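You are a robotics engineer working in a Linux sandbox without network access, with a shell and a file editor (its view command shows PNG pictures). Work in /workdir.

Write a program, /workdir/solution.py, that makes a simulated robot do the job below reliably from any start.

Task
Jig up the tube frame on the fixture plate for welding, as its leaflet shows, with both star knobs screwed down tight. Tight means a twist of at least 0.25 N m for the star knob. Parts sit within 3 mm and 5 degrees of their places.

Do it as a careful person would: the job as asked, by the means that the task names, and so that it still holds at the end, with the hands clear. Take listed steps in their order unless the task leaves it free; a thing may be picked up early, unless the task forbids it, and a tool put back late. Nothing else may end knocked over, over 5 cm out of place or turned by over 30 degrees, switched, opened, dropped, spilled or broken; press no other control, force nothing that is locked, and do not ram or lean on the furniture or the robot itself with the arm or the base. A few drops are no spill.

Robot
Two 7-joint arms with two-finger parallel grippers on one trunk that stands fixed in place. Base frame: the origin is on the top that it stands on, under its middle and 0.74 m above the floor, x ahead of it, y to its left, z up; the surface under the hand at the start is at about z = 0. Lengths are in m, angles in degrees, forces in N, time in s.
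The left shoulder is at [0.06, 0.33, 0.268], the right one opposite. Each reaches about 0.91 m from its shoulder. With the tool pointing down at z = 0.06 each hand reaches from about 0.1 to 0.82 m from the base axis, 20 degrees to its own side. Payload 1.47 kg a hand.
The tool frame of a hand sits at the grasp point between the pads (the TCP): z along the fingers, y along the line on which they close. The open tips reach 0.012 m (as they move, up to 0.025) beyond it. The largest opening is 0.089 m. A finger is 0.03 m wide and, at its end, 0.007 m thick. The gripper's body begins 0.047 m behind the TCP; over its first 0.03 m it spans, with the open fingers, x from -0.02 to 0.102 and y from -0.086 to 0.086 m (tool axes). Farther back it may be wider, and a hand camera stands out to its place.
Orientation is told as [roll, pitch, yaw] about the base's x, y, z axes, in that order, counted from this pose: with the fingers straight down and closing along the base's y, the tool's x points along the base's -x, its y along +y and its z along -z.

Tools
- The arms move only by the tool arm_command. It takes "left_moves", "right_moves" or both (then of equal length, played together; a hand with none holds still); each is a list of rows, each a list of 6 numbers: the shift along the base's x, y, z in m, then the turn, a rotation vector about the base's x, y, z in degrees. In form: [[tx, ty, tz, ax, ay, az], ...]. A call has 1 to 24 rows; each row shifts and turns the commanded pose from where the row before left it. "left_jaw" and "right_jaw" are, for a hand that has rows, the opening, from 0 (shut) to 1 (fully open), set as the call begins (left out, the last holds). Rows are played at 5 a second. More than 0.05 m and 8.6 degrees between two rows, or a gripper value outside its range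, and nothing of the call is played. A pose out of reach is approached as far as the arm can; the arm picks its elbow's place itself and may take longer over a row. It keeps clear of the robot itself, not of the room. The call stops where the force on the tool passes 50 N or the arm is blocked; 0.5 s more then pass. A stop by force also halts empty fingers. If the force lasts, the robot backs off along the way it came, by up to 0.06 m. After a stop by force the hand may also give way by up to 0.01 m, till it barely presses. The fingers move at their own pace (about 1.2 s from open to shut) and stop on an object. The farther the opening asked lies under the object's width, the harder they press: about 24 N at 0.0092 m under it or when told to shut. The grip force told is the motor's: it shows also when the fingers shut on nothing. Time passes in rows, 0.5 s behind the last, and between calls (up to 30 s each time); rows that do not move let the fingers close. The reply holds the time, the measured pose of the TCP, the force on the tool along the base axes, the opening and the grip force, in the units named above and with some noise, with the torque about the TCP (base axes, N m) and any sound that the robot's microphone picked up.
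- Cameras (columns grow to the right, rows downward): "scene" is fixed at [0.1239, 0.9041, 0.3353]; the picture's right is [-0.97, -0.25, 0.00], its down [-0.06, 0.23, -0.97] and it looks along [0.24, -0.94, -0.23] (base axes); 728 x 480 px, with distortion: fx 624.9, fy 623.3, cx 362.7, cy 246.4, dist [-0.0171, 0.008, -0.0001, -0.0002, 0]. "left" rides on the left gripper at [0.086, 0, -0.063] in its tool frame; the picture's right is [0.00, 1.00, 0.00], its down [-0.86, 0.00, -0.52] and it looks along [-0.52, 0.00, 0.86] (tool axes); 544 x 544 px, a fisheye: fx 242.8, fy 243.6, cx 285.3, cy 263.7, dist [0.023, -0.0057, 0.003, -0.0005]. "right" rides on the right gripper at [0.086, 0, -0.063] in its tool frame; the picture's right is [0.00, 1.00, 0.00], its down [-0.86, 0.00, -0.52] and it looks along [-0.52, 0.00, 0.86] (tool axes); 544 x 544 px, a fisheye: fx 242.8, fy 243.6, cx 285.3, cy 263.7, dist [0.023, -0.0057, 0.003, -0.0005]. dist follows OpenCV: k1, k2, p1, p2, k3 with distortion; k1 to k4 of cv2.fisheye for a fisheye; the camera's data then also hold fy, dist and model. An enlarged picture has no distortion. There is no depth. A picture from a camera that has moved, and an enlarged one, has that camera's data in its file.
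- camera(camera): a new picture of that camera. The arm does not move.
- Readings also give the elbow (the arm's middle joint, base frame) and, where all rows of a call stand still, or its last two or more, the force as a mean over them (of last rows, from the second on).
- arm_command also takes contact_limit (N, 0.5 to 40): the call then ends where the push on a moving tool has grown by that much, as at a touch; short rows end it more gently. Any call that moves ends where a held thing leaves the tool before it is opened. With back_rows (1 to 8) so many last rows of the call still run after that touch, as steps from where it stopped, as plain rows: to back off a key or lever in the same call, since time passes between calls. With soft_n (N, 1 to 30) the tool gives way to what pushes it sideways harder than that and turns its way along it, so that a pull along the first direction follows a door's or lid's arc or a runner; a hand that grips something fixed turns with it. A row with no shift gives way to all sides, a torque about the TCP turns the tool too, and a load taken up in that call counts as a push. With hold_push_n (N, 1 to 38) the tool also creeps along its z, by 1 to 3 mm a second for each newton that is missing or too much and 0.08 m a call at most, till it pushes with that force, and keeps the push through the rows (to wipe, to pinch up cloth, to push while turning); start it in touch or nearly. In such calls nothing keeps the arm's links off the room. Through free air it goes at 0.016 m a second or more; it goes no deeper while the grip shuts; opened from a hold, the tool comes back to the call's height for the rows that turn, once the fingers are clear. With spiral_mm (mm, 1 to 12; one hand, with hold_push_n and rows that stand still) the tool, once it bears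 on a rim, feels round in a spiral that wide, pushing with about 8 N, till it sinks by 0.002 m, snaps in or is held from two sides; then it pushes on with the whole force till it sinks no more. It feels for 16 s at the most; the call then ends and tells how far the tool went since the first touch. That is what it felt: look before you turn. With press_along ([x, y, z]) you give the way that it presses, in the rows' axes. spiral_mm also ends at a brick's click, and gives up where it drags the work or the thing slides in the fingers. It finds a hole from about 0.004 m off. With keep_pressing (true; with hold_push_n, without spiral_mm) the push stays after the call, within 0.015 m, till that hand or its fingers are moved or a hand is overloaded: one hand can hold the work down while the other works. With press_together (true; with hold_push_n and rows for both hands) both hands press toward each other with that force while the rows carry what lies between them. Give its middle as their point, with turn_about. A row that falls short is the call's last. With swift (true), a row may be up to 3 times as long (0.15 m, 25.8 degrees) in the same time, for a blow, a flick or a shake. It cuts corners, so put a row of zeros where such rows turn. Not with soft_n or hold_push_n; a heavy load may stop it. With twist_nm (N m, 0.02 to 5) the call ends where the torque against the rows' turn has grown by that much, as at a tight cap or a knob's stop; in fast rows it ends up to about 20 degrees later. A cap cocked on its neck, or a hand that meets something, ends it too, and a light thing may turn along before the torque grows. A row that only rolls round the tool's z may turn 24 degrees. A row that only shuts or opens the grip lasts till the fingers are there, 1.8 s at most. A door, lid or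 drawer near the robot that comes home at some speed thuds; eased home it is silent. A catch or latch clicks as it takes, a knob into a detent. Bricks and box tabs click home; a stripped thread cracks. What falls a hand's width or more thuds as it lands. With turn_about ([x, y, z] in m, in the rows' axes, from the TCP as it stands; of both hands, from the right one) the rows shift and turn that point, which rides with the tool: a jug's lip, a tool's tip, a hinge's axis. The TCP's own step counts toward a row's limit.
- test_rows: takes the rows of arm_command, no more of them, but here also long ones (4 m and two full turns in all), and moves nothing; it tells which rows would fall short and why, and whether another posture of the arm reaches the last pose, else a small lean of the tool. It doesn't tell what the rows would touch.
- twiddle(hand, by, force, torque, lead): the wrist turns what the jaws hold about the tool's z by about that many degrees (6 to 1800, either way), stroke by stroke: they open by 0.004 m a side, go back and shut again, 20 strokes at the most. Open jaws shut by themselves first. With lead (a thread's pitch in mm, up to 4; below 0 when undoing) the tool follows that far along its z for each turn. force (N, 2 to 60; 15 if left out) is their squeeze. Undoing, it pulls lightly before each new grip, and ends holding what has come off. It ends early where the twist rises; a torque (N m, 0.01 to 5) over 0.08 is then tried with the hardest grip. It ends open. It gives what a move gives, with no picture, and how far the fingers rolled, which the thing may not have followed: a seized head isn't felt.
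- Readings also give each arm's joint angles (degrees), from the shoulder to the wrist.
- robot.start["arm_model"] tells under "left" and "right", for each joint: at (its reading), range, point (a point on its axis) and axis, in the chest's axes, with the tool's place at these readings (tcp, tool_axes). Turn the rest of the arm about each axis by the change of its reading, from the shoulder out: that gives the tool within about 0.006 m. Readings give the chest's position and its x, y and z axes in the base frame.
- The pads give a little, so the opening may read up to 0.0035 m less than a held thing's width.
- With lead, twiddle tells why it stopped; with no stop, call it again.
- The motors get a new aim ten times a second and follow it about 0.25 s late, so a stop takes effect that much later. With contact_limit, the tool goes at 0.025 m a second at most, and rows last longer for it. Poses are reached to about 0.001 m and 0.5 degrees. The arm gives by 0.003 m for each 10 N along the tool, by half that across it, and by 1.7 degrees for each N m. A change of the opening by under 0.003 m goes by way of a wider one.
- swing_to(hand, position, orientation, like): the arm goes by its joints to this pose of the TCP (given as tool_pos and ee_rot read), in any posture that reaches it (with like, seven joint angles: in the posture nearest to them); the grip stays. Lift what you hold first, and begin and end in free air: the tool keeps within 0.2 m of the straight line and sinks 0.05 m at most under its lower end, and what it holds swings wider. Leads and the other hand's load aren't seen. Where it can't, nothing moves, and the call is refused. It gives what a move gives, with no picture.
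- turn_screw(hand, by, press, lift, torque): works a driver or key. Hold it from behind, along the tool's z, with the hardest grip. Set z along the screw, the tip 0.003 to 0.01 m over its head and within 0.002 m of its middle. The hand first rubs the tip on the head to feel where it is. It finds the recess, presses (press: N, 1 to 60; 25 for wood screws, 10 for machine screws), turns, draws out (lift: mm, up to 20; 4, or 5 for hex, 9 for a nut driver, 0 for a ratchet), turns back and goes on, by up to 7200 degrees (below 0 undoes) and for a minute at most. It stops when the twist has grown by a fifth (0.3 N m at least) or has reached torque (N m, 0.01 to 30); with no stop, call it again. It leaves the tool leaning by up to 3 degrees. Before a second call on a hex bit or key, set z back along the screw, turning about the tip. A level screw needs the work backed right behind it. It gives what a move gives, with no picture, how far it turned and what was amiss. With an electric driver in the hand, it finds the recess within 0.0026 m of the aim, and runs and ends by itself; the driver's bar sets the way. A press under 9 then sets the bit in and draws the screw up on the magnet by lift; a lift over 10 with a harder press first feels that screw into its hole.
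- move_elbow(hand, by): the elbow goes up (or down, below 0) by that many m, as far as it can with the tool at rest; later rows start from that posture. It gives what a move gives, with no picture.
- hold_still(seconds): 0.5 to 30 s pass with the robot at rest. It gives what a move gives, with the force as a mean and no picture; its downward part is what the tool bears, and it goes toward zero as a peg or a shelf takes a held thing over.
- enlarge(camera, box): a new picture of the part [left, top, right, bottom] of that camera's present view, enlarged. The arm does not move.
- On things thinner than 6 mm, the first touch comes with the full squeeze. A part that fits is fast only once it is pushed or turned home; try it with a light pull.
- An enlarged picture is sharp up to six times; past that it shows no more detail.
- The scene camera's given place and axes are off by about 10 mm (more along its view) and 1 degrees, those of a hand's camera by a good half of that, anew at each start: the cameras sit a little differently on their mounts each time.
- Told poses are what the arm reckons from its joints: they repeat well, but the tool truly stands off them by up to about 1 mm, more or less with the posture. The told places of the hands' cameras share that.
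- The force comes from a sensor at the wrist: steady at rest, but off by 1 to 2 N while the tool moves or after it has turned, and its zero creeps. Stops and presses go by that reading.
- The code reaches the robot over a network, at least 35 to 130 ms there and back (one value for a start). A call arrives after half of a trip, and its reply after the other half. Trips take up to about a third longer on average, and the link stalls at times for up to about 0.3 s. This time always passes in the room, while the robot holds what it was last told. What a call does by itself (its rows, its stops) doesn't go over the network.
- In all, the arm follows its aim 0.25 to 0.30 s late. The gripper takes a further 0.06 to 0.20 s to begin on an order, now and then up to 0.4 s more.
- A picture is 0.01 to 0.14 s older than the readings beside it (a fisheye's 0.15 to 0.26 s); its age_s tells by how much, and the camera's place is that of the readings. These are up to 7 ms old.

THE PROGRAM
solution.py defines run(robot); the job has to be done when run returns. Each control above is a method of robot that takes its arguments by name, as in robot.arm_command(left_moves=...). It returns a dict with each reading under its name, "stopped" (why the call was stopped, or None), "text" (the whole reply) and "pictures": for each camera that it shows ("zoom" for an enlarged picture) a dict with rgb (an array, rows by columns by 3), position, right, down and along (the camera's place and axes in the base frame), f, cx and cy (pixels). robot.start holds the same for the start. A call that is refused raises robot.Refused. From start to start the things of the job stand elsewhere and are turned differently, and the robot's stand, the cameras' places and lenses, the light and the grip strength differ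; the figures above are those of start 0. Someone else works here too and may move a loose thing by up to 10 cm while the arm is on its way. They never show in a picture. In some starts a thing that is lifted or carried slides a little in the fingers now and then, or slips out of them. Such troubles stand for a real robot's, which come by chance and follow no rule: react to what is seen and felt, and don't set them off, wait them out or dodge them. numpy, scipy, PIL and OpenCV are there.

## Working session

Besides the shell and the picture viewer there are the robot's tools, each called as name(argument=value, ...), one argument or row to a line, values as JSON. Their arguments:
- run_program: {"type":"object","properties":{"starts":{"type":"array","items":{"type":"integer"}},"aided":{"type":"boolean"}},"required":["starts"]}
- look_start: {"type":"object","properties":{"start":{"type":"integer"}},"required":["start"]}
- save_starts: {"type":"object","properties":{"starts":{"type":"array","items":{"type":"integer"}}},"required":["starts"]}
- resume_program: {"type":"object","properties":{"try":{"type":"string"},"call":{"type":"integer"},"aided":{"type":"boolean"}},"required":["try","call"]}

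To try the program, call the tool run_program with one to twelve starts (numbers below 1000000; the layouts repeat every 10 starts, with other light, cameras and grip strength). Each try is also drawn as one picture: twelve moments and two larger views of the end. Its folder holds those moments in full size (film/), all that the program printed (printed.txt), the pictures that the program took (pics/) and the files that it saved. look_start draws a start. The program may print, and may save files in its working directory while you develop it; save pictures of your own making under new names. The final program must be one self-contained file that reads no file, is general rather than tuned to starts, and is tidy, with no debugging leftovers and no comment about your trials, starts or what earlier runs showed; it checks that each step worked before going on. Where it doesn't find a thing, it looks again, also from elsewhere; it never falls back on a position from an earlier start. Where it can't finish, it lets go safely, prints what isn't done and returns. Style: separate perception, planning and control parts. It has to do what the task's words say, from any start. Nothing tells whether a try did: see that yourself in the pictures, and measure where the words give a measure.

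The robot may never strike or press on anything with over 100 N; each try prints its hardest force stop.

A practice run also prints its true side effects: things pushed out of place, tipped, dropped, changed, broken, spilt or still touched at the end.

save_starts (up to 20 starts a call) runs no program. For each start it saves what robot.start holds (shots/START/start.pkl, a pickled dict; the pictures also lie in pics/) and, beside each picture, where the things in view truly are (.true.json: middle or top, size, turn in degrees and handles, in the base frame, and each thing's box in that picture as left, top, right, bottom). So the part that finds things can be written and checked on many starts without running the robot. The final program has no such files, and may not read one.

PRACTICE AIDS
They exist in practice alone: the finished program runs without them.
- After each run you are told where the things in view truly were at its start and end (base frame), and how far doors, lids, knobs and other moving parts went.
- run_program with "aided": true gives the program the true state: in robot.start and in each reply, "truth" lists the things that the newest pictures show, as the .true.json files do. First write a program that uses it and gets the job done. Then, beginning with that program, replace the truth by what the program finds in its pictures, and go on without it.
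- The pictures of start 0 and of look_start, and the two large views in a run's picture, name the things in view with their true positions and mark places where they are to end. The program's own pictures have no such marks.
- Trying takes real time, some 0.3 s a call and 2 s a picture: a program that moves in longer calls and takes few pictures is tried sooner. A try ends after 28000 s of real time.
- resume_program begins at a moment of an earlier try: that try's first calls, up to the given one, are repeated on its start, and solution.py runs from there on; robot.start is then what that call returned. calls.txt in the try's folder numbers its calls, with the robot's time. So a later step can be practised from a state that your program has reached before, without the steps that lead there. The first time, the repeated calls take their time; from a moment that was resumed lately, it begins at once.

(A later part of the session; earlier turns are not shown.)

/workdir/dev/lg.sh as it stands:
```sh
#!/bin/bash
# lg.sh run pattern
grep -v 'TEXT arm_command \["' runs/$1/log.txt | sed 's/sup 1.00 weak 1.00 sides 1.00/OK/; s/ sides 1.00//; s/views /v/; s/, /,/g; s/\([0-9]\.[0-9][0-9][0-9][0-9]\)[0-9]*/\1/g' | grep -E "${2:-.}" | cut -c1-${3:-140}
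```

```bash
cd /workdir; cut -c1-260 runs/028_start65/log.txt | head -12; echo; grep -B4 -A3 "BLOCKED" runs/028_start66/log.txt | cut -c1-230; echo; dev/lg.sh 028_start53 . 170 | grep -B16 "did not go" 
```

```text
5 7 TEXT arm_command ['left hand out of reach, approached as far as the arm can: row 6 (row 6: joint 2, 7 at its end (1 is at the shoulder); short by 0.004 m and 8.0 degrees)']
5 7 SHORT [334.4, 132.9, 194.1, 0.1, 15.3, 35.7] [329.4, 160.4, 194.0, 0.0, 0.0, 90.0] [-0.2  0.3 -0.3] [ -94.5 -114.2   44.2  130.    78.5  155.1  175.4]
5 7 UNWIND [ -94.5 -114.2   44.2  130.    78.5  155.1  175.4]

156 278   down [-0.0, -0.5, 0.8, -0.0, 0.2, -0.0] False [ 0.1 -0.1  0. ] j4 168.3
157 279   shut 0.0248 0.025
159 288 TEXT arm_command ['the right forearm leant on something, up to 47 N']
159 288 STOP stopped in row 23 (right hand): the arm was blocked (forearm on something outside); the commanded pose is now the measured one
159 288 BLOCKED [130.3, 17.2, 68.1, 2.4, 59.5, -72.5] [129.7, 17.2, 50.3, -0.0, 60.0, -75.0] [ 0.1  0.  -1.3] [ 129.9  -82.6 -122.9  159.3 -144.9   13.9   27.6]
159 288 MISHAP the right arm was blocked
163 295 TEXT arm_command ['the right forearm leant on something, up to 53 N']
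163 295 STOP stopped in row 10 (right hand): the arm was blocked (forearm on something outside); the commanded pose is now the measured one
163 295 BLOCKED [131.0, 15.9, 64.7, 2.3, 59.4, -72.4] [129.7, 17.2, 50.3, -0.0, 60.0, -75.0] [-0.2 -0.1 -1.3] [ 130.   -82.5 -123.5  159.  -145.1   13.5   27.2]
164 297 TEXT arm_command ['the right forearm leant on something, up to 57 N']
164 297 STOP stopped in row 6 (right hand): the arm was blocked (forearm on something outside); the commanded pose is now the measured one
168 307 STEP 3 stop pin 3

110 194   in hand ([-4.28,0.42,-8.42],0.0,2.06) sup 0.85 weak 0.75 v1 1
110 194   local plate [-0.19 -0.11  0.27] sup 0.96 weak 0.96 v0
115 202   lowered [-1.1,0.2,12.1,-0.2,0.3,-0.1] True [-1.4 -0.3 -1.8]
116 206 TEXT arm_command ['the right tool went since the first touch: [-0.0037,-0.0006,-0.0078]']
116 206 STOP stopped in row 6 (right hand): it sank and bears again,or is held from two sides; the commanded pose is now the measured one
116 206   pushed home [-3.8,-0.2,4.2,0.2,-0.6,-0.1] [-0.9  0.3  0.7] stopped in row 6 (right hand): it sank and bears again,or is held from two sides; the commanded pose 
119 208   in hand ([-2.53,0.41,-9.82],0.01,7.34) sup 0.86 weak 0.62 v1 1
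119 208   local plate [-0.06 -0.1   0.11] sup 0.92 weak 0.92 v1
124 215   lowered [-0.0,-0.5,20.0,-0.1,-0.2,-0.1] True [ 0.2 -0.1 -0.9]
125 232 TEXT arm_command ['the right tool went since the first touch: [-0.0006,0.0002,-0.0004]']
125 232   pushed home [0.9,0.0,19.0,-0.0,-0.3,-0.7] [ 1.7 -0.4  6.3]
128 234   in hand ([-3.35,0.06,-7.93],0.0,5.44) sup 0.88 weak 0.75 v1 1
128 234   local plate [-0.13 -0.42 -0.05] sup 0.95 weak 0.95 v1
132 240   lowered [0.4,0.1,22.2,0.2,0.2,0.1] True [ 0.  -0.2 -0.1]
133 258 TEXT arm_command ['the right tool went since the first touch: [-0.0004,-0.0013,-0.001]']
133 258   pushed home [0.2,-1.0,21.2,0.4,-0.5,0.2] [ 0.9 -0.7  7.3]
134 259 MISHAP the stop pin did not go into its place
```

```bash
cd /workdir; wc -l src/*.py; cat src/d_control.py
```

```text
   329 src/a_model.py
   566 src/b_perception.py
   668 src/c_planning.py
   201 src/d_control.py
   525 src/e_job.py
    73 src/z_dev.py
  2362 total


# ======================================================================================
# Control
# ======================================================================================

STILL = [0.0] * 6
MOST_ROWS = 24
GRAIN = np.array([0.0008, 0.0008, 0.0008, 0.3, 0.3, 0.3])  # of the motors' aim; misses under it are hardly chased
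UNCHASED = np.array([0.65, 0.65, 0.65, 1, 1, 1])


class Mishap(Exception):
    """A step did not go as planned."""


class Stuck(Mishap):
    """An arm did not get where it was sent."""


class Arm:
    """One arm with its hand and camera. Its stances are told in the frame that both arms share."""

    def __init__(self, robot, side):
        self.robot, self.side = robot, side
        self.reply = robot.start
        self.frame = np.eye(4)      # the shared frame, as this arm reckons it
        self.yaw = self.reading("ee_rot")[2]
        self.mount = inverse(self.tool) @ camera_pose(robot.start["pictures"][side])
        self.mount_error = np.eye(4)
        self.lens = robot.start["pictures"][side]
        self.load = None            # the grasp on the part that it carries
        self.slack = np.zeros(6)    # how far it stands off the stance that it is reckoned to be aimed at
        self.home = {"position": self.reading("tool_pos").tolist(), "orientation": self.reading("ee_rot").tolist(),
                     "like": self.reading("joint angles").tolist()}

    def reading(self, name):
        return np.asarray(self.reply[f"{self.side}_{name}"], float)

    @property
    def tool(self):
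        return inverse(self.frame) @ tool_pose(np.r_[self.reading("tool_pos"), self.reading("ee_rot")])

    @property
    def stance(self):
        return stance_of(self.tool, self.yaw)

    @property
    def opening(self):
        return float(self.reading("opening"))

    @property
    def holding(self):
        return self.load is not None and self.opening > self.load.width - 0.0028

    def waypoints(self, stances, step, turn):
        """The way from the present stance through the given ones, cut into short steps."""
        way = [self.stance - self.slack]
        for stance in stances:
            change = stance - way[-1]
            count = int(max(np.linalg.norm(change[:3]) / step, np.linalg.norm(change[3:]) / turn)) + 1
            way += list(np.linspace(way[-1], stance, count + 1)[1:])
        return way

    def rows(self, way):
        poses = [self.frame @ tool_pose(stance) for stance in way]
        return [np.r_[b[:3, 3] - a[:3, 3], Rotation.from_matrix(b[:3, :3] @ a[:3, :3].T).as_rotvec(degrees=True)].tolist()
                for a, b in zip(poses, poses[1:])]

    def command(self, rows, opening=None, **options):
        """Play rows; returns why they were stopped, if they were."""
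        if opening is not None:
            options[f"{self.side}_jaw"] = float(np.clip(opening / FULL_OPENING, 0, 1))
        self.reply = self.robot.arm_command(**{f"{self.side}_moves": rows}, **options)
        stopped = self.reply["stopped"]
        if self.load and (not self.holding or "left the tool" in (stopped or "")):
            raise Mishap(f"the {self.load.kind.name} slipped out of the fingers")
        return stopped

    def can_reach(self, *stances):
        if not is_roomy([self.stance, *stances], self.side):
            return False
        ways = (self.waypoints(stances, turn / 100, turn) for turn in itertools.count(10, 10))
        rows = self.rows(next(way for way in ways if len(way) <= MOST_ROWS + 1))
        try:
            return "would fall short" not in self.robot.test_rows(**{f"{self.side}_moves": rows})["text"]
        except self.robot.Refused:
            return False

    def follow(self, stances, step, rest=0, opening=None, **options):
        """Go through the stances and stand for `rest` rows; returns why that was stopped, if it was."""
        way = self.waypoints(stances, step, 8.0)
        way += [way[-1]] * rest
        self.slack = np.zeros(6)
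        for first in range(0, len(way) - 1, MOST_ROWS):
            leg = way[first:first + MOST_ROWS + 1]
            self.yaw = (min(stance[5] for stance in leg) + max(stance[5] for stance in leg)) / 2
            stopped = self.command(self.rows(leg), None if first else opening, **options)
            self.yaw = self.stance[5]
            if stopped:
                return stopped
        miss = self.stance - way[-1]
        self.slack = UNCHASED * miss * (np.abs(miss) < GRAIN)
        return None

    def check_arrival(self, stance):
        miss = np.abs(self.stance - stance) / GRAIN
        if miss.max() > (4 if "out of reach" in self.reply["text"] else 16):
            log("SHORT", S(self.stance), S(stance), self.reading("contact_force"), self.reading("joint angles"))
            raise Stuck(f"the {self.side} arm fell short")

    def move(self, *stances, step=0.04, rest=0, opening=None):
        """Go through free air."""
        if self.follow(stances, step, rest, opening):
            log("BLOCKED", S(self.stance), S(stances[-1]), self.reading("contact_force"), self.reading("joint angles"))
            raise Stuck(f"the {self.side} arm was blocked")
        self.check_arrival(stances[-1])

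    def feel(self, *stances, force=5.0):
        """Go slowly, making up at each stance for the arm's sag; returns whether a touch ended it."""
        for stance in stances:
            if self.follow([stance], 0.005, contact_limit=force):
                return True
            self.check_arrival(stance)
        return False

    def travel(self, stance, opening=None, rest=0):
        """Take the empty hand up to travelling height, across, and to the stance."""
        self.move(*route(self.stance, stance), opening=opening, rest=rest)

    @property
    def wound_up(self):
        """Whether joints have wandered toward their ends, or the wrist has flipped over."""
        joints = self.reading("joint angles")
        return np.any(np.abs(joints[[0, 1, 2, 4]]) > [135, 95, 135, 120]) or joints[5] < 0

    def unwind(self):
        """Go up, and swing back into the posture that the arm began in."""
        self.follow([raised(self.stance, 0.28 - self.stance[2])], 0.04)
        with contextlib.suppress(self.robot.Refused):
            self.reply = self.robot.swing_to(hand=self.side, **self.home)
            self.yaw = self.home["orientation"][2]

    def park(self, plate):
        rest = rest_stance(plate, self.side)
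        if not self.can_reach(*route(self.stance, rest)):
            self.unwind()
        self.travel(rest)

    def grip(self, opening):
        self.command([STILL], opening)

    def let_go(self, width):
        """Open just enough, and draw the fingers off the part."""
        self.load = None
        self.grip(width + 2 * RELEASE_GAP)
        self.move(backed(self.stance, 0.055), step=0.015, rest=3)

    def twiddle(self, by, twist):
        """Turn what the jaws hold along its thread; returns how far that may have taken it, and whether it came tight."""
        roll = self.reading("joint angles")[6]
        self.reply = self.robot.twiddle(hand=self.side, by=by, lead=1000 * THREAD_PITCH * np.sign(by), torque=twist)
        self.yaw += OUTWARD[self.side] * (self.reading("joint angles")[6] - roll)
        return THREAD_PITCH * abs(self.reply["fingers rolled"]) / 360, "torque asked" in (self.reply["stopped"] or "")

    def view(self, picture):
        return View(picture, inverse(self.frame) @ camera_pose(picture) @ self.mount_error, self.tool, self.opening)

    def look(self):
        return self.view(self.robot.camera(camera=self.side)["pictures"][self.side])

    def look_at(self, point, radius):
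        """A picture of what lies within the radius of a point, enlarged where that is small."""
        local = apply(inverse(self.tool @ self.mount @ self.mount_error), point)
        half = max(45.0, self.lens["f"] * radius / np.linalg.norm(local))
        if half > 130:
            return self.look()
        column, row = np.clip(to_pixels(self.lens, local), half, len(self.lens["rgb"]) - half)
        box = [round(float(edge)) for edge in (column - half, row - half, column + half, row + half)]
        return self.view(self.robot.enlarge(camera=self.side, box=box)["pictures"]["zoom"])


class Team:
    """Both arms: one works while the other keeps out of its way."""

    def __init__(self, robot):
        self.arms = {side: Arm(robot, side) for side in OUTWARD}
        self.busy = self.arms["left"]
        self.parked = None

    def use(self, side, plate):
        arm, other = self.arms[side], self.arms["left" if side == "right" else "right"]
        if self.busy.wound_up:
            log("UNWIND", self.busy.reading("joint angles"))
            self.busy.unwind()
        if other is not self.parked:
            self.busy = other
            other.park(plate)
            self.parked = other
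        self.busy = arm
        return arm
```

```bash
cd /workdir; cat src/e_job.py
```

```text
# ======================================================================================
# The job: looking
# ======================================================================================


class Scout:
    """Moves the cameras about, and keeps the bench up to date."""

    def __init__(self, team):
        self.team, self.bench = team, None

    def arm(self, side):
        return self.team.use(side, self.bench.plate)

    def set_up(self):
        """Find the plate, calibrate both cameras on it, and find the parts and what is in the way."""
        self.bench = Bench(self.find_the_plate())
        views = self.calibrate("left") + self.survey("left") + self.calibrate("right") + self.survey("right")
        self.bench.map_fixed_things(find_leaflet_feet(views, self.bench.plate))
        self.bench.last_seen = {kind: self.bench.plate[:3, 3] for kind in KINDS if self.bench.lacks(kind)}
        log("set up", P(self.bench.plate), [kind.name for kind in self.bench.last_seen])

    def find_the_plate(self):
        def views():
            for arm in self.team.arms.values():
                yield arm.view(arm.lens)
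            for x, y, arm in itertools.product((0.35, 0.45), (0.15, 0.3), self.team.arms.values()):
                arm.travel(np.array([x, OUTWARD[arm.side] * y, 0.3, 0, 0, 0]), rest=3)
                yield arm.look()

        for plate in map(find_plate, views()):
            if plate is not None:
                return make_pose(*plate[:2, 3], PLATE_HEIGHT, yaw=yaw_of(plate))
        raise Mishap("the fixture plate was not found")

    def calibrate(self, side):
        """Measure how a camera sits on its hand; the left arm's reckoning of the plate leads."""
        arm, views, plates = self.arm(side), [], []
        stances = calibration_stances(self.bench.plate, side)
        for stance in stances + [raised(stance, 0.03) for stance in stances]:
            if len(views) < len(stances):
                arm.travel(stance, rest=3)
                view = arm.look()
                plate = find_plate(view)
                if plate is not None:
                    views.append(view)
                    plates.append(plate)
        if len(views) < 3:
            raise Mishap(f"the {side} camera does not make out the plate")
        arm.mount_error, plate = calibrate(views, plates)
        log("calibrated", side, P(arm.mount_error), P(plate), len(views))
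        if side == "left":
            self.bench = Bench(make_pose(*plate[:2, 3], PLATE_HEIGHT, yaw=yaw_of(plate)))
        arm.frame = plate @ inverse(self.bench.plate)
        for view in views:
            view.camera = inverse(arm.frame) @ view.camera @ arm.mount_error
        return views

    def survey(self, side):
        """Look over one side of the table and note the parts that stand there."""
        arm, views = self.arm(side), []
        stances = survey_stances(self.bench.plate, side)
        for stance in stances:
            arm.travel(stance, opening=FULL_OPENING, rest=3)
            views.append(arm.look())
        centre = np.mean(stances, axis=0)[:2] - [0.03, 0]
        found = [(Part(kind, fit.pose), fit) for kind in KINDS
                 for fit in find_parts(views, kind, centre, 0.3, RACK_FLOORS.get(kind, 0.0))]
        for part in distinct(found):
            if self.bench.side_of(part.middle) == side and self.bench.is_new(part):
                self.bench.note(part)
        log("survey", side, [(p.kind.name[-3:], *np.round(1e3 * p.pose[:3, 3]).astype(int).tolist()) for p in self.bench.loose])
        return views

    def look_from(self, arm, eyes, point=None, radius=None):
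        """Pictures from the eyes that the arm can get to, enlarged if a point and a radius are given."""
        views, obstacles = [], self.bench.obstacles()
        for eye in eyes:
            stances = viewing_stances(eye, obstacles, arm.side, arm.stance[5])
            stance = next((stance for stance in stances if arm.can_reach(*route(arm.stance, stance))), None)
            try:
                if stance is not None:
                    arm.travel(stance, opening=FULL_OPENING, rest=3)
                    views.append(arm.look() if point is None else arm.look_at(point, radius))
            except Stuck:
                arm.unwind()
        return views

    def measure(self, views, expected, freedom=AT_REST):
        """The fit of a part that should lie about as expected."""
        if not views:
            return Fit(expected.pose)
        screens = self.bench.screens(expected.cloud[:, 2].max() + 0.003)
        return refit([view.behind(screens) for view in views], expected.kind.edges_at(expected.pose), expected.pose, freedom, 6)

    def strays(self, views, kind, centre, reach, hints):
        fits = find_strays(views, kind, centre, reach, self.bench, hints) if len(views) > 1 else []
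        log("  strays", kind.name, len(views), [M(kind, fit) for fit in fits[:3]])
        return fits

    def search(self, kind, last_seen):
        """Look for a lacking part, where it was last and then all over the table; returns whether one was made out."""
        doubtful, places = [], self.bench.open_places(kind)
        for spot in search_spots(self.bench.plate, last_seen):
            arm = self.arm(self.bench.side_of(spot))
            views = self.look_from(arm, eyes_around(spot, 0.08, 0.24))
            log("SEARCH", kind.name, np.round(spot, 3), keep(self.bench, kind, spot, views, None))
            for rough in self.strays(views, kind, spot, 0.16, [place.pose for place in places])[:3]:
                middle = apply(rough.pose, kind.middle)
                if rough.merit + rough.relief < 0.95 or any(Part(kind, fit.pose).holds(middle) for fit in doubtful):
                    continue
                close = self.look_from(arm, close_eyes(middle), middle, kind.span + 0.025)
                log("  close", keep(self.bench, kind, middle, close, rough.pose))
                upright = [self.measure(close, place) for place in places if place.holds(middle, 0.008)]
                fits = [fit for fit in self.strays(close, kind, middle, 0.02, [rough.pose])[:1] if fit.relief > 0.18]
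                for fit in [fit for fit in upright if fit.sound and fit.support > 0.9] + fits:
                    if fit.merit > 0.92:
                        self.bench.note(Part(kind, fit.pose))
                        return True
                    doubtful.append(fit)
        likely = [fit for fit in doubtful if fit.merit > 0.8]
        if likely:
            self.bench.note(Part(kind, max(likely, key=lambda fit: fit.merit + fit.relief).pose))
        return bool(likely)

    def find_lacking(self):
        """Search for the parts that were lost sight of."""
        for kind, spot in self.bench.last_seen.items():
            while self.bench.lacks(kind) and self.search(kind, spot):
                pass
        self.bench.last_seen.clear()

    def inspect(self, arm, expected):
        """Note where a part is that should lie as expected, after looking from other sides too if in doubt."""
        kind, middle, found = expected.kind, expected.middle, []
        radius = kind.span + 0.012
        others = (self.look_from(arm, [eye], middle, radius) for eye in close_eyes(middle)[:3])
        for views in itertools.chain([[arm.look_at(middle, radius)]], others):
            fit = self.measure(views, expected)
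            log("  inspect", P(inverse(expected.pose) @ fit.pose), F(fit)[3])
            found += [fit.pose] * bool(fit.sound)
            if len(found) > 1 or found and sits_at(expected, found[0], 0.0015):
                break
        if found:
            self.bench.note(Part(kind, min(found, key=lambda pose: misplacement(expected, pose))))

    def has_left(self, views, part, spot):
        """Whether the views show that a part is no longer at a spot."""
        fit = self.measure(views, part, SEATED)
        log("  review", part.kind.name, P(inverse(spot.pose) @ fit.pose), F(fit)[3])
        return not sits_at(spot, fit.pose, 0.0025) if fit.sound else fit.sides > 0.7 and fit.support < 0.55

    def look_round(self, spot):
        """Check that the loose parts near a spot are still where they were."""
        views = self.look_from(self.arm(self.bench.side_of(spot)), eyes_around(spot, 0.08, 0.24))
        for part in near(self.bench.loose, spot[None], 0.1):
            if self.has_left(views, part, part):
                self.bench.lose(part)

    def review(self):
        """Check from all round that the seated parts are still in their places, and look closer at those in doubt."""
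        bench, arm = self.bench, self.arm(self.team.busy.side)
        views = self.look_from(arm, eyes_around(bench.plate[:3, 3], 0.11, 0.24))
        for place, part in list(bench.seated.items()):
            if part.kind is not KNOB and self.has_left(views, part, place):
                bench.lose(part)
                self.inspect(arm, place)


# ======================================================================================
# The job: handling
# ======================================================================================

TIGHTENING_TWIST = 0.4
PROOF_TWIST = 0.3
MOST_TRIES = 16  # for one place
MOST_SWEEPS = 3
MOST_SECONDS = 7200


class Job:
    def __init__(self, robot):
        self.robot = robot
        self.team = Team(robot)
        self.scout = Scout(self.team)
        self.shunned = []       # poses of the tool in which a grasp failed
        self.drags = []         # from where and by how much parts were dragged
        self.sweeps = 0         # of the whole table, for parts that were not found where they were last
        self.disturbed = False  # whether seated parts may have been shifted since the last review

    @property
    def bench(self):
        return self.scout.bench

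    def work(self):
        """Fill the places in the leaflet's order, whatever has become of the parts meanwhile."""
        self.scout.set_up()
        self.fill_all()

    def fill_all(self):
        tries = dict.fromkeys(self.bench.places, 0)
        while place := self.bench.next_place():
            tries[place] += 1
            if tries[place] > MOST_TRIES or self.sweeps > MOST_SWEEPS or self.team.busy.reply["t"] > MOST_SECONDS:
                raise Mishap(f"no way was found to fit a {place.kind.name}")
            self.bench.tolerance = tolerance_for(place.kind, tries[place])
            log("STEP", self.bench.places.index(place), place.kind.name, tries[place], dump(self))
            try:
                self.advance(place)
            except (Mishap, self.robot.Refused) as mishap:
                print(f"Trying again: {mishap}.")
                log("MISHAP", mishap)
                self.recover(mishap)

    def advance(self, place):
        """Take the next step toward filling a place."""
        bench = self.bench
        for spot in [spot for kind, spot in bench.last_seen.items() if self.disturbed and bench.lacks(kind)]:
            self.scout.look_round(spot)
        self.scout.find_lacking()
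        begun = {part.kind for part in bench.seated.values()}
        if (self.disturbed or place.kind is BAR and BAR not in begun) and LONG_TUBE in begun and KNOB not in begun:
            self.scout.review()
            self.scout.find_lacking()
        self.disturbed = False
        if place is not bench.next_place():
            return
        part = bench.part_for(place)
        if part is None:
            self.sweeps += 1
            self.scout.search(place.kind, bench.plate[:3, 3])
        elif not (any(map(self.make_room, bench.litter(part)))
                  or self.push_home(part, place) or self.bring(part, place) or self.make_room(part)):
            bench.lose(part)
            self.shunned.clear()
            raise Stuck(f"the hands cannot get at the {part.kind.name}")

    def choose(self, part, plan, way):
        """The first of the planned options whose way an arm can go, the nearer arm first: (arm, option)."""
        for side in self.bench.sides_for(part.middle):
            refused = set()
            for option in itertools.islice(plan(side, self.team.arms[side].stance[5]), 80):
                arm, (first, *others) = self.scout.arm(side), way(option)
                if first.tobytes() not in refused:
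                    if arm.can_reach(*route(arm.stance, first), *others):
                        log("  chose", side, S(first), S(others[-1]), len(refused))
                        return arm, option
                    if not arm.can_reach(*route(arm.stance, first)):
                        refused.add(first.tobytes())
            log("  no option", side, len(refused))
        return None, None

    def way_of(self, transfer):
        return [transfer.take, *carrying_route(transfer.grasp, transfer.take, transfer.put, self.bench)]

    # ---- to the place

    def bring(self, part, place):
        """Move a part straight to its place, or a gusset to just short of it; returns whether there was a way."""
        kind, bench = part.kind, self.bench
        if bench.uppermost(part) is not part:
            return False
        target, obstacles = bench.target_for(place), bench.obstacles(part)
        arm, transfer = self.choose(
            part, lambda side, yaw: plan_transfers(part, target, obstacles, side, yaw, self.shunned), self.way_of)
        if arm is None:
            return False
        self.grip(arm, part, transfer)
        if kind is KNOB and on_stud(part, place):
            arm.load = None
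            self.screw_down(arm, place, part.pose[2, 3] - place.pose[2, 3])
            return True
        self.lift(arm)
        above = raised(transfer.put, kind.entry + 0.013)
        arm.move(*carrying_route(transfer.grasp, arm.stance, above, bench), step=0.03, rest=3)
        for nudge in (0, 0.001, -0.001):
            goal = self.aim(arm, transfer) + np.r_[nudge * place.pose[:3, 0], 0, 0, 0] * (kind in TUBES)
            if self.lower(arm, target, goal):
                break
            self.disturbed = True
            arm.move(raised(arm.stance, goal[2] + kind.entry + 0.013 - arm.stance[2]), step=0.01, rest=3)
        else:
            raise Mishap(f"the {kind.name} did not go into its place")
        bench.last_seen[kind] = target.middle
        if kind is KNOB:
            arm.load = None
            self.screw_down(arm, place, THREAD_LEFT)
        else:
            arm.let_go(kind.width)
            self.scout.inspect(arm, target)
        return True

    def grip(self, arm, part, transfer):
        """Come over a part, see that it is still there, and close the fingers on it."""
        kind, grasp, take = part.kind, transfer.grasp, transfer.take
        depth, level, obstacles = grasp.depth(take), tilt_of(part.pose) < 3, self.bench.obstacles(part)
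        opening = opening_for(grasp.width, tool_pose(take), obstacles)
        arm.travel(backed(take, depth + 0.035), opening=opening, rest=3)
        self.bench.lose(part)
        expected = tool_pose(take) @ inverse(grasp.tool)
        view = arm.look_at(part.middle, kind.span + 0.012)
        fit = self.scout.measure([view], Part(kind, expected), AT_REST if level else NEARLY_KNOWN)
        log("  before grasp", P(inverse(expected) @ fit.pose), F(fit)[3], round(opening, 4), round(depth, 4))
        self.shunned.append(tool_pose(take))
        if fit.sound or fit.support > 0.7 and not level:
            take = stance_of(fit.pose @ grasp.tool, take[5])
        elif level and sum(np.linalg.norm(tool[:2, 3] - part.middle[:2]) < kind.span + 0.01 for tool in self.shunned) == 1:
            raise Mishap(f"the {kind.name} is not where it was")
        for goal in (take, sidestep(take, opening, obstacles)):
            arm.feel(*(backed(goal, depth + height) for height in (0.01, 0.006, 0.002)), goal)
            log("  down", S(arm.stance - take), bool(arm.reply["stopped"]), arm.reading("contact_force"), "j4", arm.reading("joint angles")[3])
            if arm.stance[2] - goal[2] < 0.002:
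                break
        else:
            raise Mishap(f"the fingers met something on their way to the {kind.name}")
        arm.grip(0)
        log("  shut", arm.opening, grasp.width)
        if abs(arm.opening - grasp.width) > 0.0025:
            arm.grip(opening)
            raise Mishap(f"the fingers missed the {kind.name}")
        arm.load = grasp

    def lift(self, arm):
        grasp = arm.load
        if arm.feel(raised(arm.stance, grasp.kind.shank + 0.005), force=20):
            arm.let_go(grasp.width)
            raise Mishap(f"the {grasp.kind.name} is caught")
        self.shunned.clear()

    def aim(self, arm, transfer):
        """See the held part and the plate together; returns the stance that brings one to its place on the other."""
        kind, bench = arm.load.kind, self.bench
        expected = arm.tool @ inverse(transfer.grasp.tool)
        ends = (-1, 1) if kind in TUBES else (0,)
        spots = apply(expected, [kind.middle + [end * (kind.radius - 0.015), 0, 0] for end in ends])
        wide = arm.look()
        close = [arm.look_at(spot, min(kind.radius, 0.02) + 0.018) for spot in spots if kind not in TUBES or wide.shows(spot[None])]
        held = fit_in_hand([wide] * kind.is_long + close, kind, expected, arm.tool)
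        log("  in hand", P(inverse(expected) @ held.pose), F(held)[3], len(close))
        if held.support < (0.8 if kind in TUBES else 0.65):
            raise Mishap(f"the {kind.name} cannot be made out in the fingers")
        arm.load = Grasp(kind, inverse(held.pose) @ arm.tool, kind.width)
        screens = bench.screens() + [Part(kind, held.pose).screen]
        plate = fit_edges([view.behind(screens) for view in [wide, *close]], PLATE_EDGES, bench.plate, RECKONING, 0.0015)
        target = plate.pose @ inverse(bench.plate) @ tool_pose(transfer.put) @ inverse(transfer.grasp.tool)
        log("  local plate", np.round(1e3 * (target - tool_pose(transfer.put) @ inverse(transfer.grasp.tool))[:3, 3], 2), F(plate)[3])
        return stance_of(target @ arm.load.tool, transfer.put[5])

    def lower(self, arm, place, goal):
        """Bring the held part down; returns whether it went into its place, or a knob onto its thread."""
        arm.feel(*descent(goal, place))
        log("  lowered", S(arm.stance - goal), bool(arm.reply["stopped"]), arm.reading("contact_force"))
        if place.kind is KNOB:
            return self.start_thread(arm, place)
        if arm.stance[2] - goal[2] > 0.0015 and place.kind in (PIN, BAR, WASHER):
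            arm.command([STILL] * 6, hold_push_n=10, spiral_mm=2)
            log("  pushed home", S(arm.stance - goal), arm.reading("contact_force"), arm.reply["stopped"])
        return arm.stance[2] - goal[2] < 0.002

    def push_home(self, gusset, place):
        """Push a gusset that lies before its corner into it; returns whether there was a way."""
        if gusset.kind is not GUSSET or not before_corner(gusset, place):
            return False
        obstacles = self.bench.obstacles(gusset)
        arm, push = self.choose(gusset, lambda side, yaw: plan_gusset_push(gusset, place, obstacles, side, yaw), list)
        if arm is None:
            return False
        first, last = push
        arm.travel(raised(first, 0.055), opening=0)
        arm.grip(0)
        self.bench.lose(gusset)
        arm.move(raised(first, 0.018))
        arm.feel(raised(first, 0.014), raised(first, 0.01), first)
        if arm.stance[2] - first[2] > 0.004:
            raise Mishap("the fingers met something behind the gusset")
        if arm.feel(last, force=4) and np.linalg.norm((arm.stance - last)[:2]) > 0.004:
            arm.feel(last, force=6)
        log("  pushed", S(arm.stance - last), bool(arm.reply["stopped"]), arm.reading("contact_force"))
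        back = arm.stance + 0.004 * (first - last) / np.linalg.norm((first - last)[:3])
        arm.move(back, raised(back, 0.06), step=0.015, rest=3)
        self.scout.inspect(arm, place)
        return True

    # ---- the knobs

    def start_thread(self, arm, place):
        """Press the knob on the stud and turn it as far as the wrist goes; a light pull tells whether it has taken."""
        first, axis = arm.stance, make_pose(*place.pose[:3, 3])
        turns = np.arange(0, YAW_RANGE[arm.side][0] + 20 - first[5], -15)
        way = [stance_of(axis @ make_pose(yaw=turn) @ inverse(axis) @ arm.tool, first[5] + turn) for turn in turns]
        arm.follow(way, 0.01, hold_push_n=5, twist_nm=PROOF_TWIST)
        log("  started", S(arm.stance - first), arm.reply["stopped"], arm.reading("contact_force"), arm.reading("moment"))
        here = arm.stance
        taken = arm.follow([raised(here, 0.007)], 0.005, contact_limit=12) or arm.stance[2] - here[2] < 0.0018
        log("  pull", S(arm.stance - first), taken, arm.reading("contact_force"))
        if taken:
            arm.move(np.r_[axis[:2, 3], here[2] + 0.001, 0, 0, here[5]])
        else:
            arm.move(raised(here, 0.012), raised(first, 0.012))
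        return taken

    def screw_down(self, arm, place, height):
        """Screw the knob down from a height over its seat and prove it tight; one that is tight too soon is undone again."""
        for _ in range(5):
            travel, stopped = arm.twiddle(1800, TIGHTENING_TWIST)
            height -= travel
            if stopped:
                break
        log("  twiddled", round(height, 4), arm.reply["stopped"], arm.reading("moment"))
        arm.grip(0)
        here = arm.stance
        tight = arm.follow([here - [0, 0, 0, 0, 0, turn] for turn in range(1, 16)], 0.01, twist_nm=PROOF_TWIST)
        log("  twist", arm.opening, S(arm.stance - here), tight, arm.reading("moment"))
        down = height < 0.0025
        if tight and not down:
            arm.twiddle(-1800, 2 * TIGHTENING_TWIST)
        arm.let_go(KNOB.width)
        if not (tight and down):
            raise Mishap("the star knob did not come tight on its seat")
        self.bench.seated[place] = Part(KNOB, place.pose)

    # ---- out of trouble

    def make_room(self, part):
        """Set aside a part or what covers it or hems it in, or else drag it clear; returns whether there was a way."""
        bench, self.disturbed = self.bench, True
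        part = bench.uppermost(part)

        def is_in_the_way(other):
            obstacles = bench.obstacles(part, other, bench.uppermost(other))
            return any(next(plan_set_asides(part, bench.plate, obstacles, side, 0, self.shunned), None)
                       for side in bench.sides_for(part.middle))

        blockers = map(bench.uppermost, filter(is_in_the_way, bench.blockers(part)))
        return self.set_aside(part) or any(map(self.set_aside, blockers)) or self.drag(part)

    def set_aside(self, part):
        """Set a part on a free spot, more nearly upright; returns whether there was a way."""
        plate, obstacles = self.bench.plate, self.bench.obstacles(part)
        arm, transfer = self.choose(
            part, lambda side, yaw: plan_set_asides(part, plate, obstacles, side, yaw, self.shunned), self.way_of)
        if arm is not None:
            self.grip(arm, part, transfer)
            self.lift(arm)
            self.set_down(arm, transfer.put)
        return arm is not None

    def set_down(self, arm, put):
        grasp = arm.load
        arm.move(*carrying_route(grasp, arm.stance, raised(put, 0.014), self.bench), step=0.03)
        self.bench.last_seen[grasp.kind] = apply(tool_pose(put), grasp.load.mean(0))
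        arm.feel(raised(put, 0.004), raised(put, -0.006), force=3)
        log("  set down", S(arm.stance - put), bool(arm.reply["stopped"]), arm.reading("contact_force"))
        arm.let_go(grasp.width)

    def drag(self, part):
        """Draw a part along under shut fingers; returns whether there was a way."""
        plate, obstacles = self.bench.plate, self.bench.obstacles(part)
        arm, drag = self.choose(part, lambda side, yaw: plan_drags(part, plate, obstacles, side, yaw, self.drags), list)
        if arm is None:
            return False
        first, last = drag
        self.drags.append((part.middle[:2], (last - first)[:2]))
        arm.travel(raised(first, 0.03), opening=0)
        arm.grip(0)
        self.bench.lose(part)
        if arm.feel(raised(first, 0.012), raised(first, -0.004), force=3) and arm.stance[2] - first[2] < 0.008:
            log("  drag from", S(arm.stance - first))
            pressing = raised(arm.stance, -0.003)
            arm.follow([pressing, pressing + last - first], 0.003, contact_limit=16)
        log("  dragged", S(arm.stance - first), S(last - first), arm.reply["stopped"], arm.reading("contact_force"))
        self.bench.last_seen[part.kind] = arm.stance[:3]
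        arm.move(raised(arm.stance, 0.03), step=0.015)
        return True

    def recover(self, mishap):
        """Put down what the hand still holds, and get the hand clear."""
        arm, self.disturbed = self.team.busy, True
        with contextlib.suppress(Mishap, self.robot.Refused):
            if arm.holding:
                self.put_away(arm, unwind_first=isinstance(mishap, Stuck))
        if arm.load:
            self.bench.last_seen[arm.load.kind] = arm.stance[:3]
            held, width, arm.load = arm.holding, arm.load.width, None
            if held:
                arm.follow([raised(arm.stance, -arm.stance[2])], 0.005, contact_limit=5)
                arm.grip(width + 2 * RELEASE_GAP)
        arm.follow([backed(arm.stance, 0.04)], 0.015)
        if isinstance(mishap, Stuck):
            arm.unwind()

    def put_away(self, arm, unwind_first):
        """Set the held part on a free spot, as it now hangs in the fingers."""
        grasp = arm.load
        lie = arm.tool @ inverse(grasp.tool)
        lie = np.eye(4) if tilt_of(lie) < 20 else lie
        if unwind_first:
            arm.unwind()
        for put in free_puts(grasp, lie, arm.stance, self.bench.plate, self.bench.obstacles(), arm.side):
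            if arm.can_reach(*carrying_route(grasp, arm.stance, put, self.bench)):
                return self.set_down(arm, put)

    def finish(self):
        """Take a last look, draw both hands clear, and tell what is not done."""
        bench = self.bench
        if bench is None:
            return
        try:
            self.scout.review()
            self.team.busy.park(bench.plate)
        except (Mishap, self.robot.Refused) as mishap:
            self.recover(mishap)
        undone = [place.kind.name for place in bench.places if place not in bench.seated]
        print("Not in place: " + ", ".join(undone) if undone else "The frame is jigged up.")


def run(robot):
    job = Job(robot)
    try:
        job.work()
    except (Mishap, robot.Refused) as mishap:
        print(f"Giving up: {mishap}.")
    job.finish()
```

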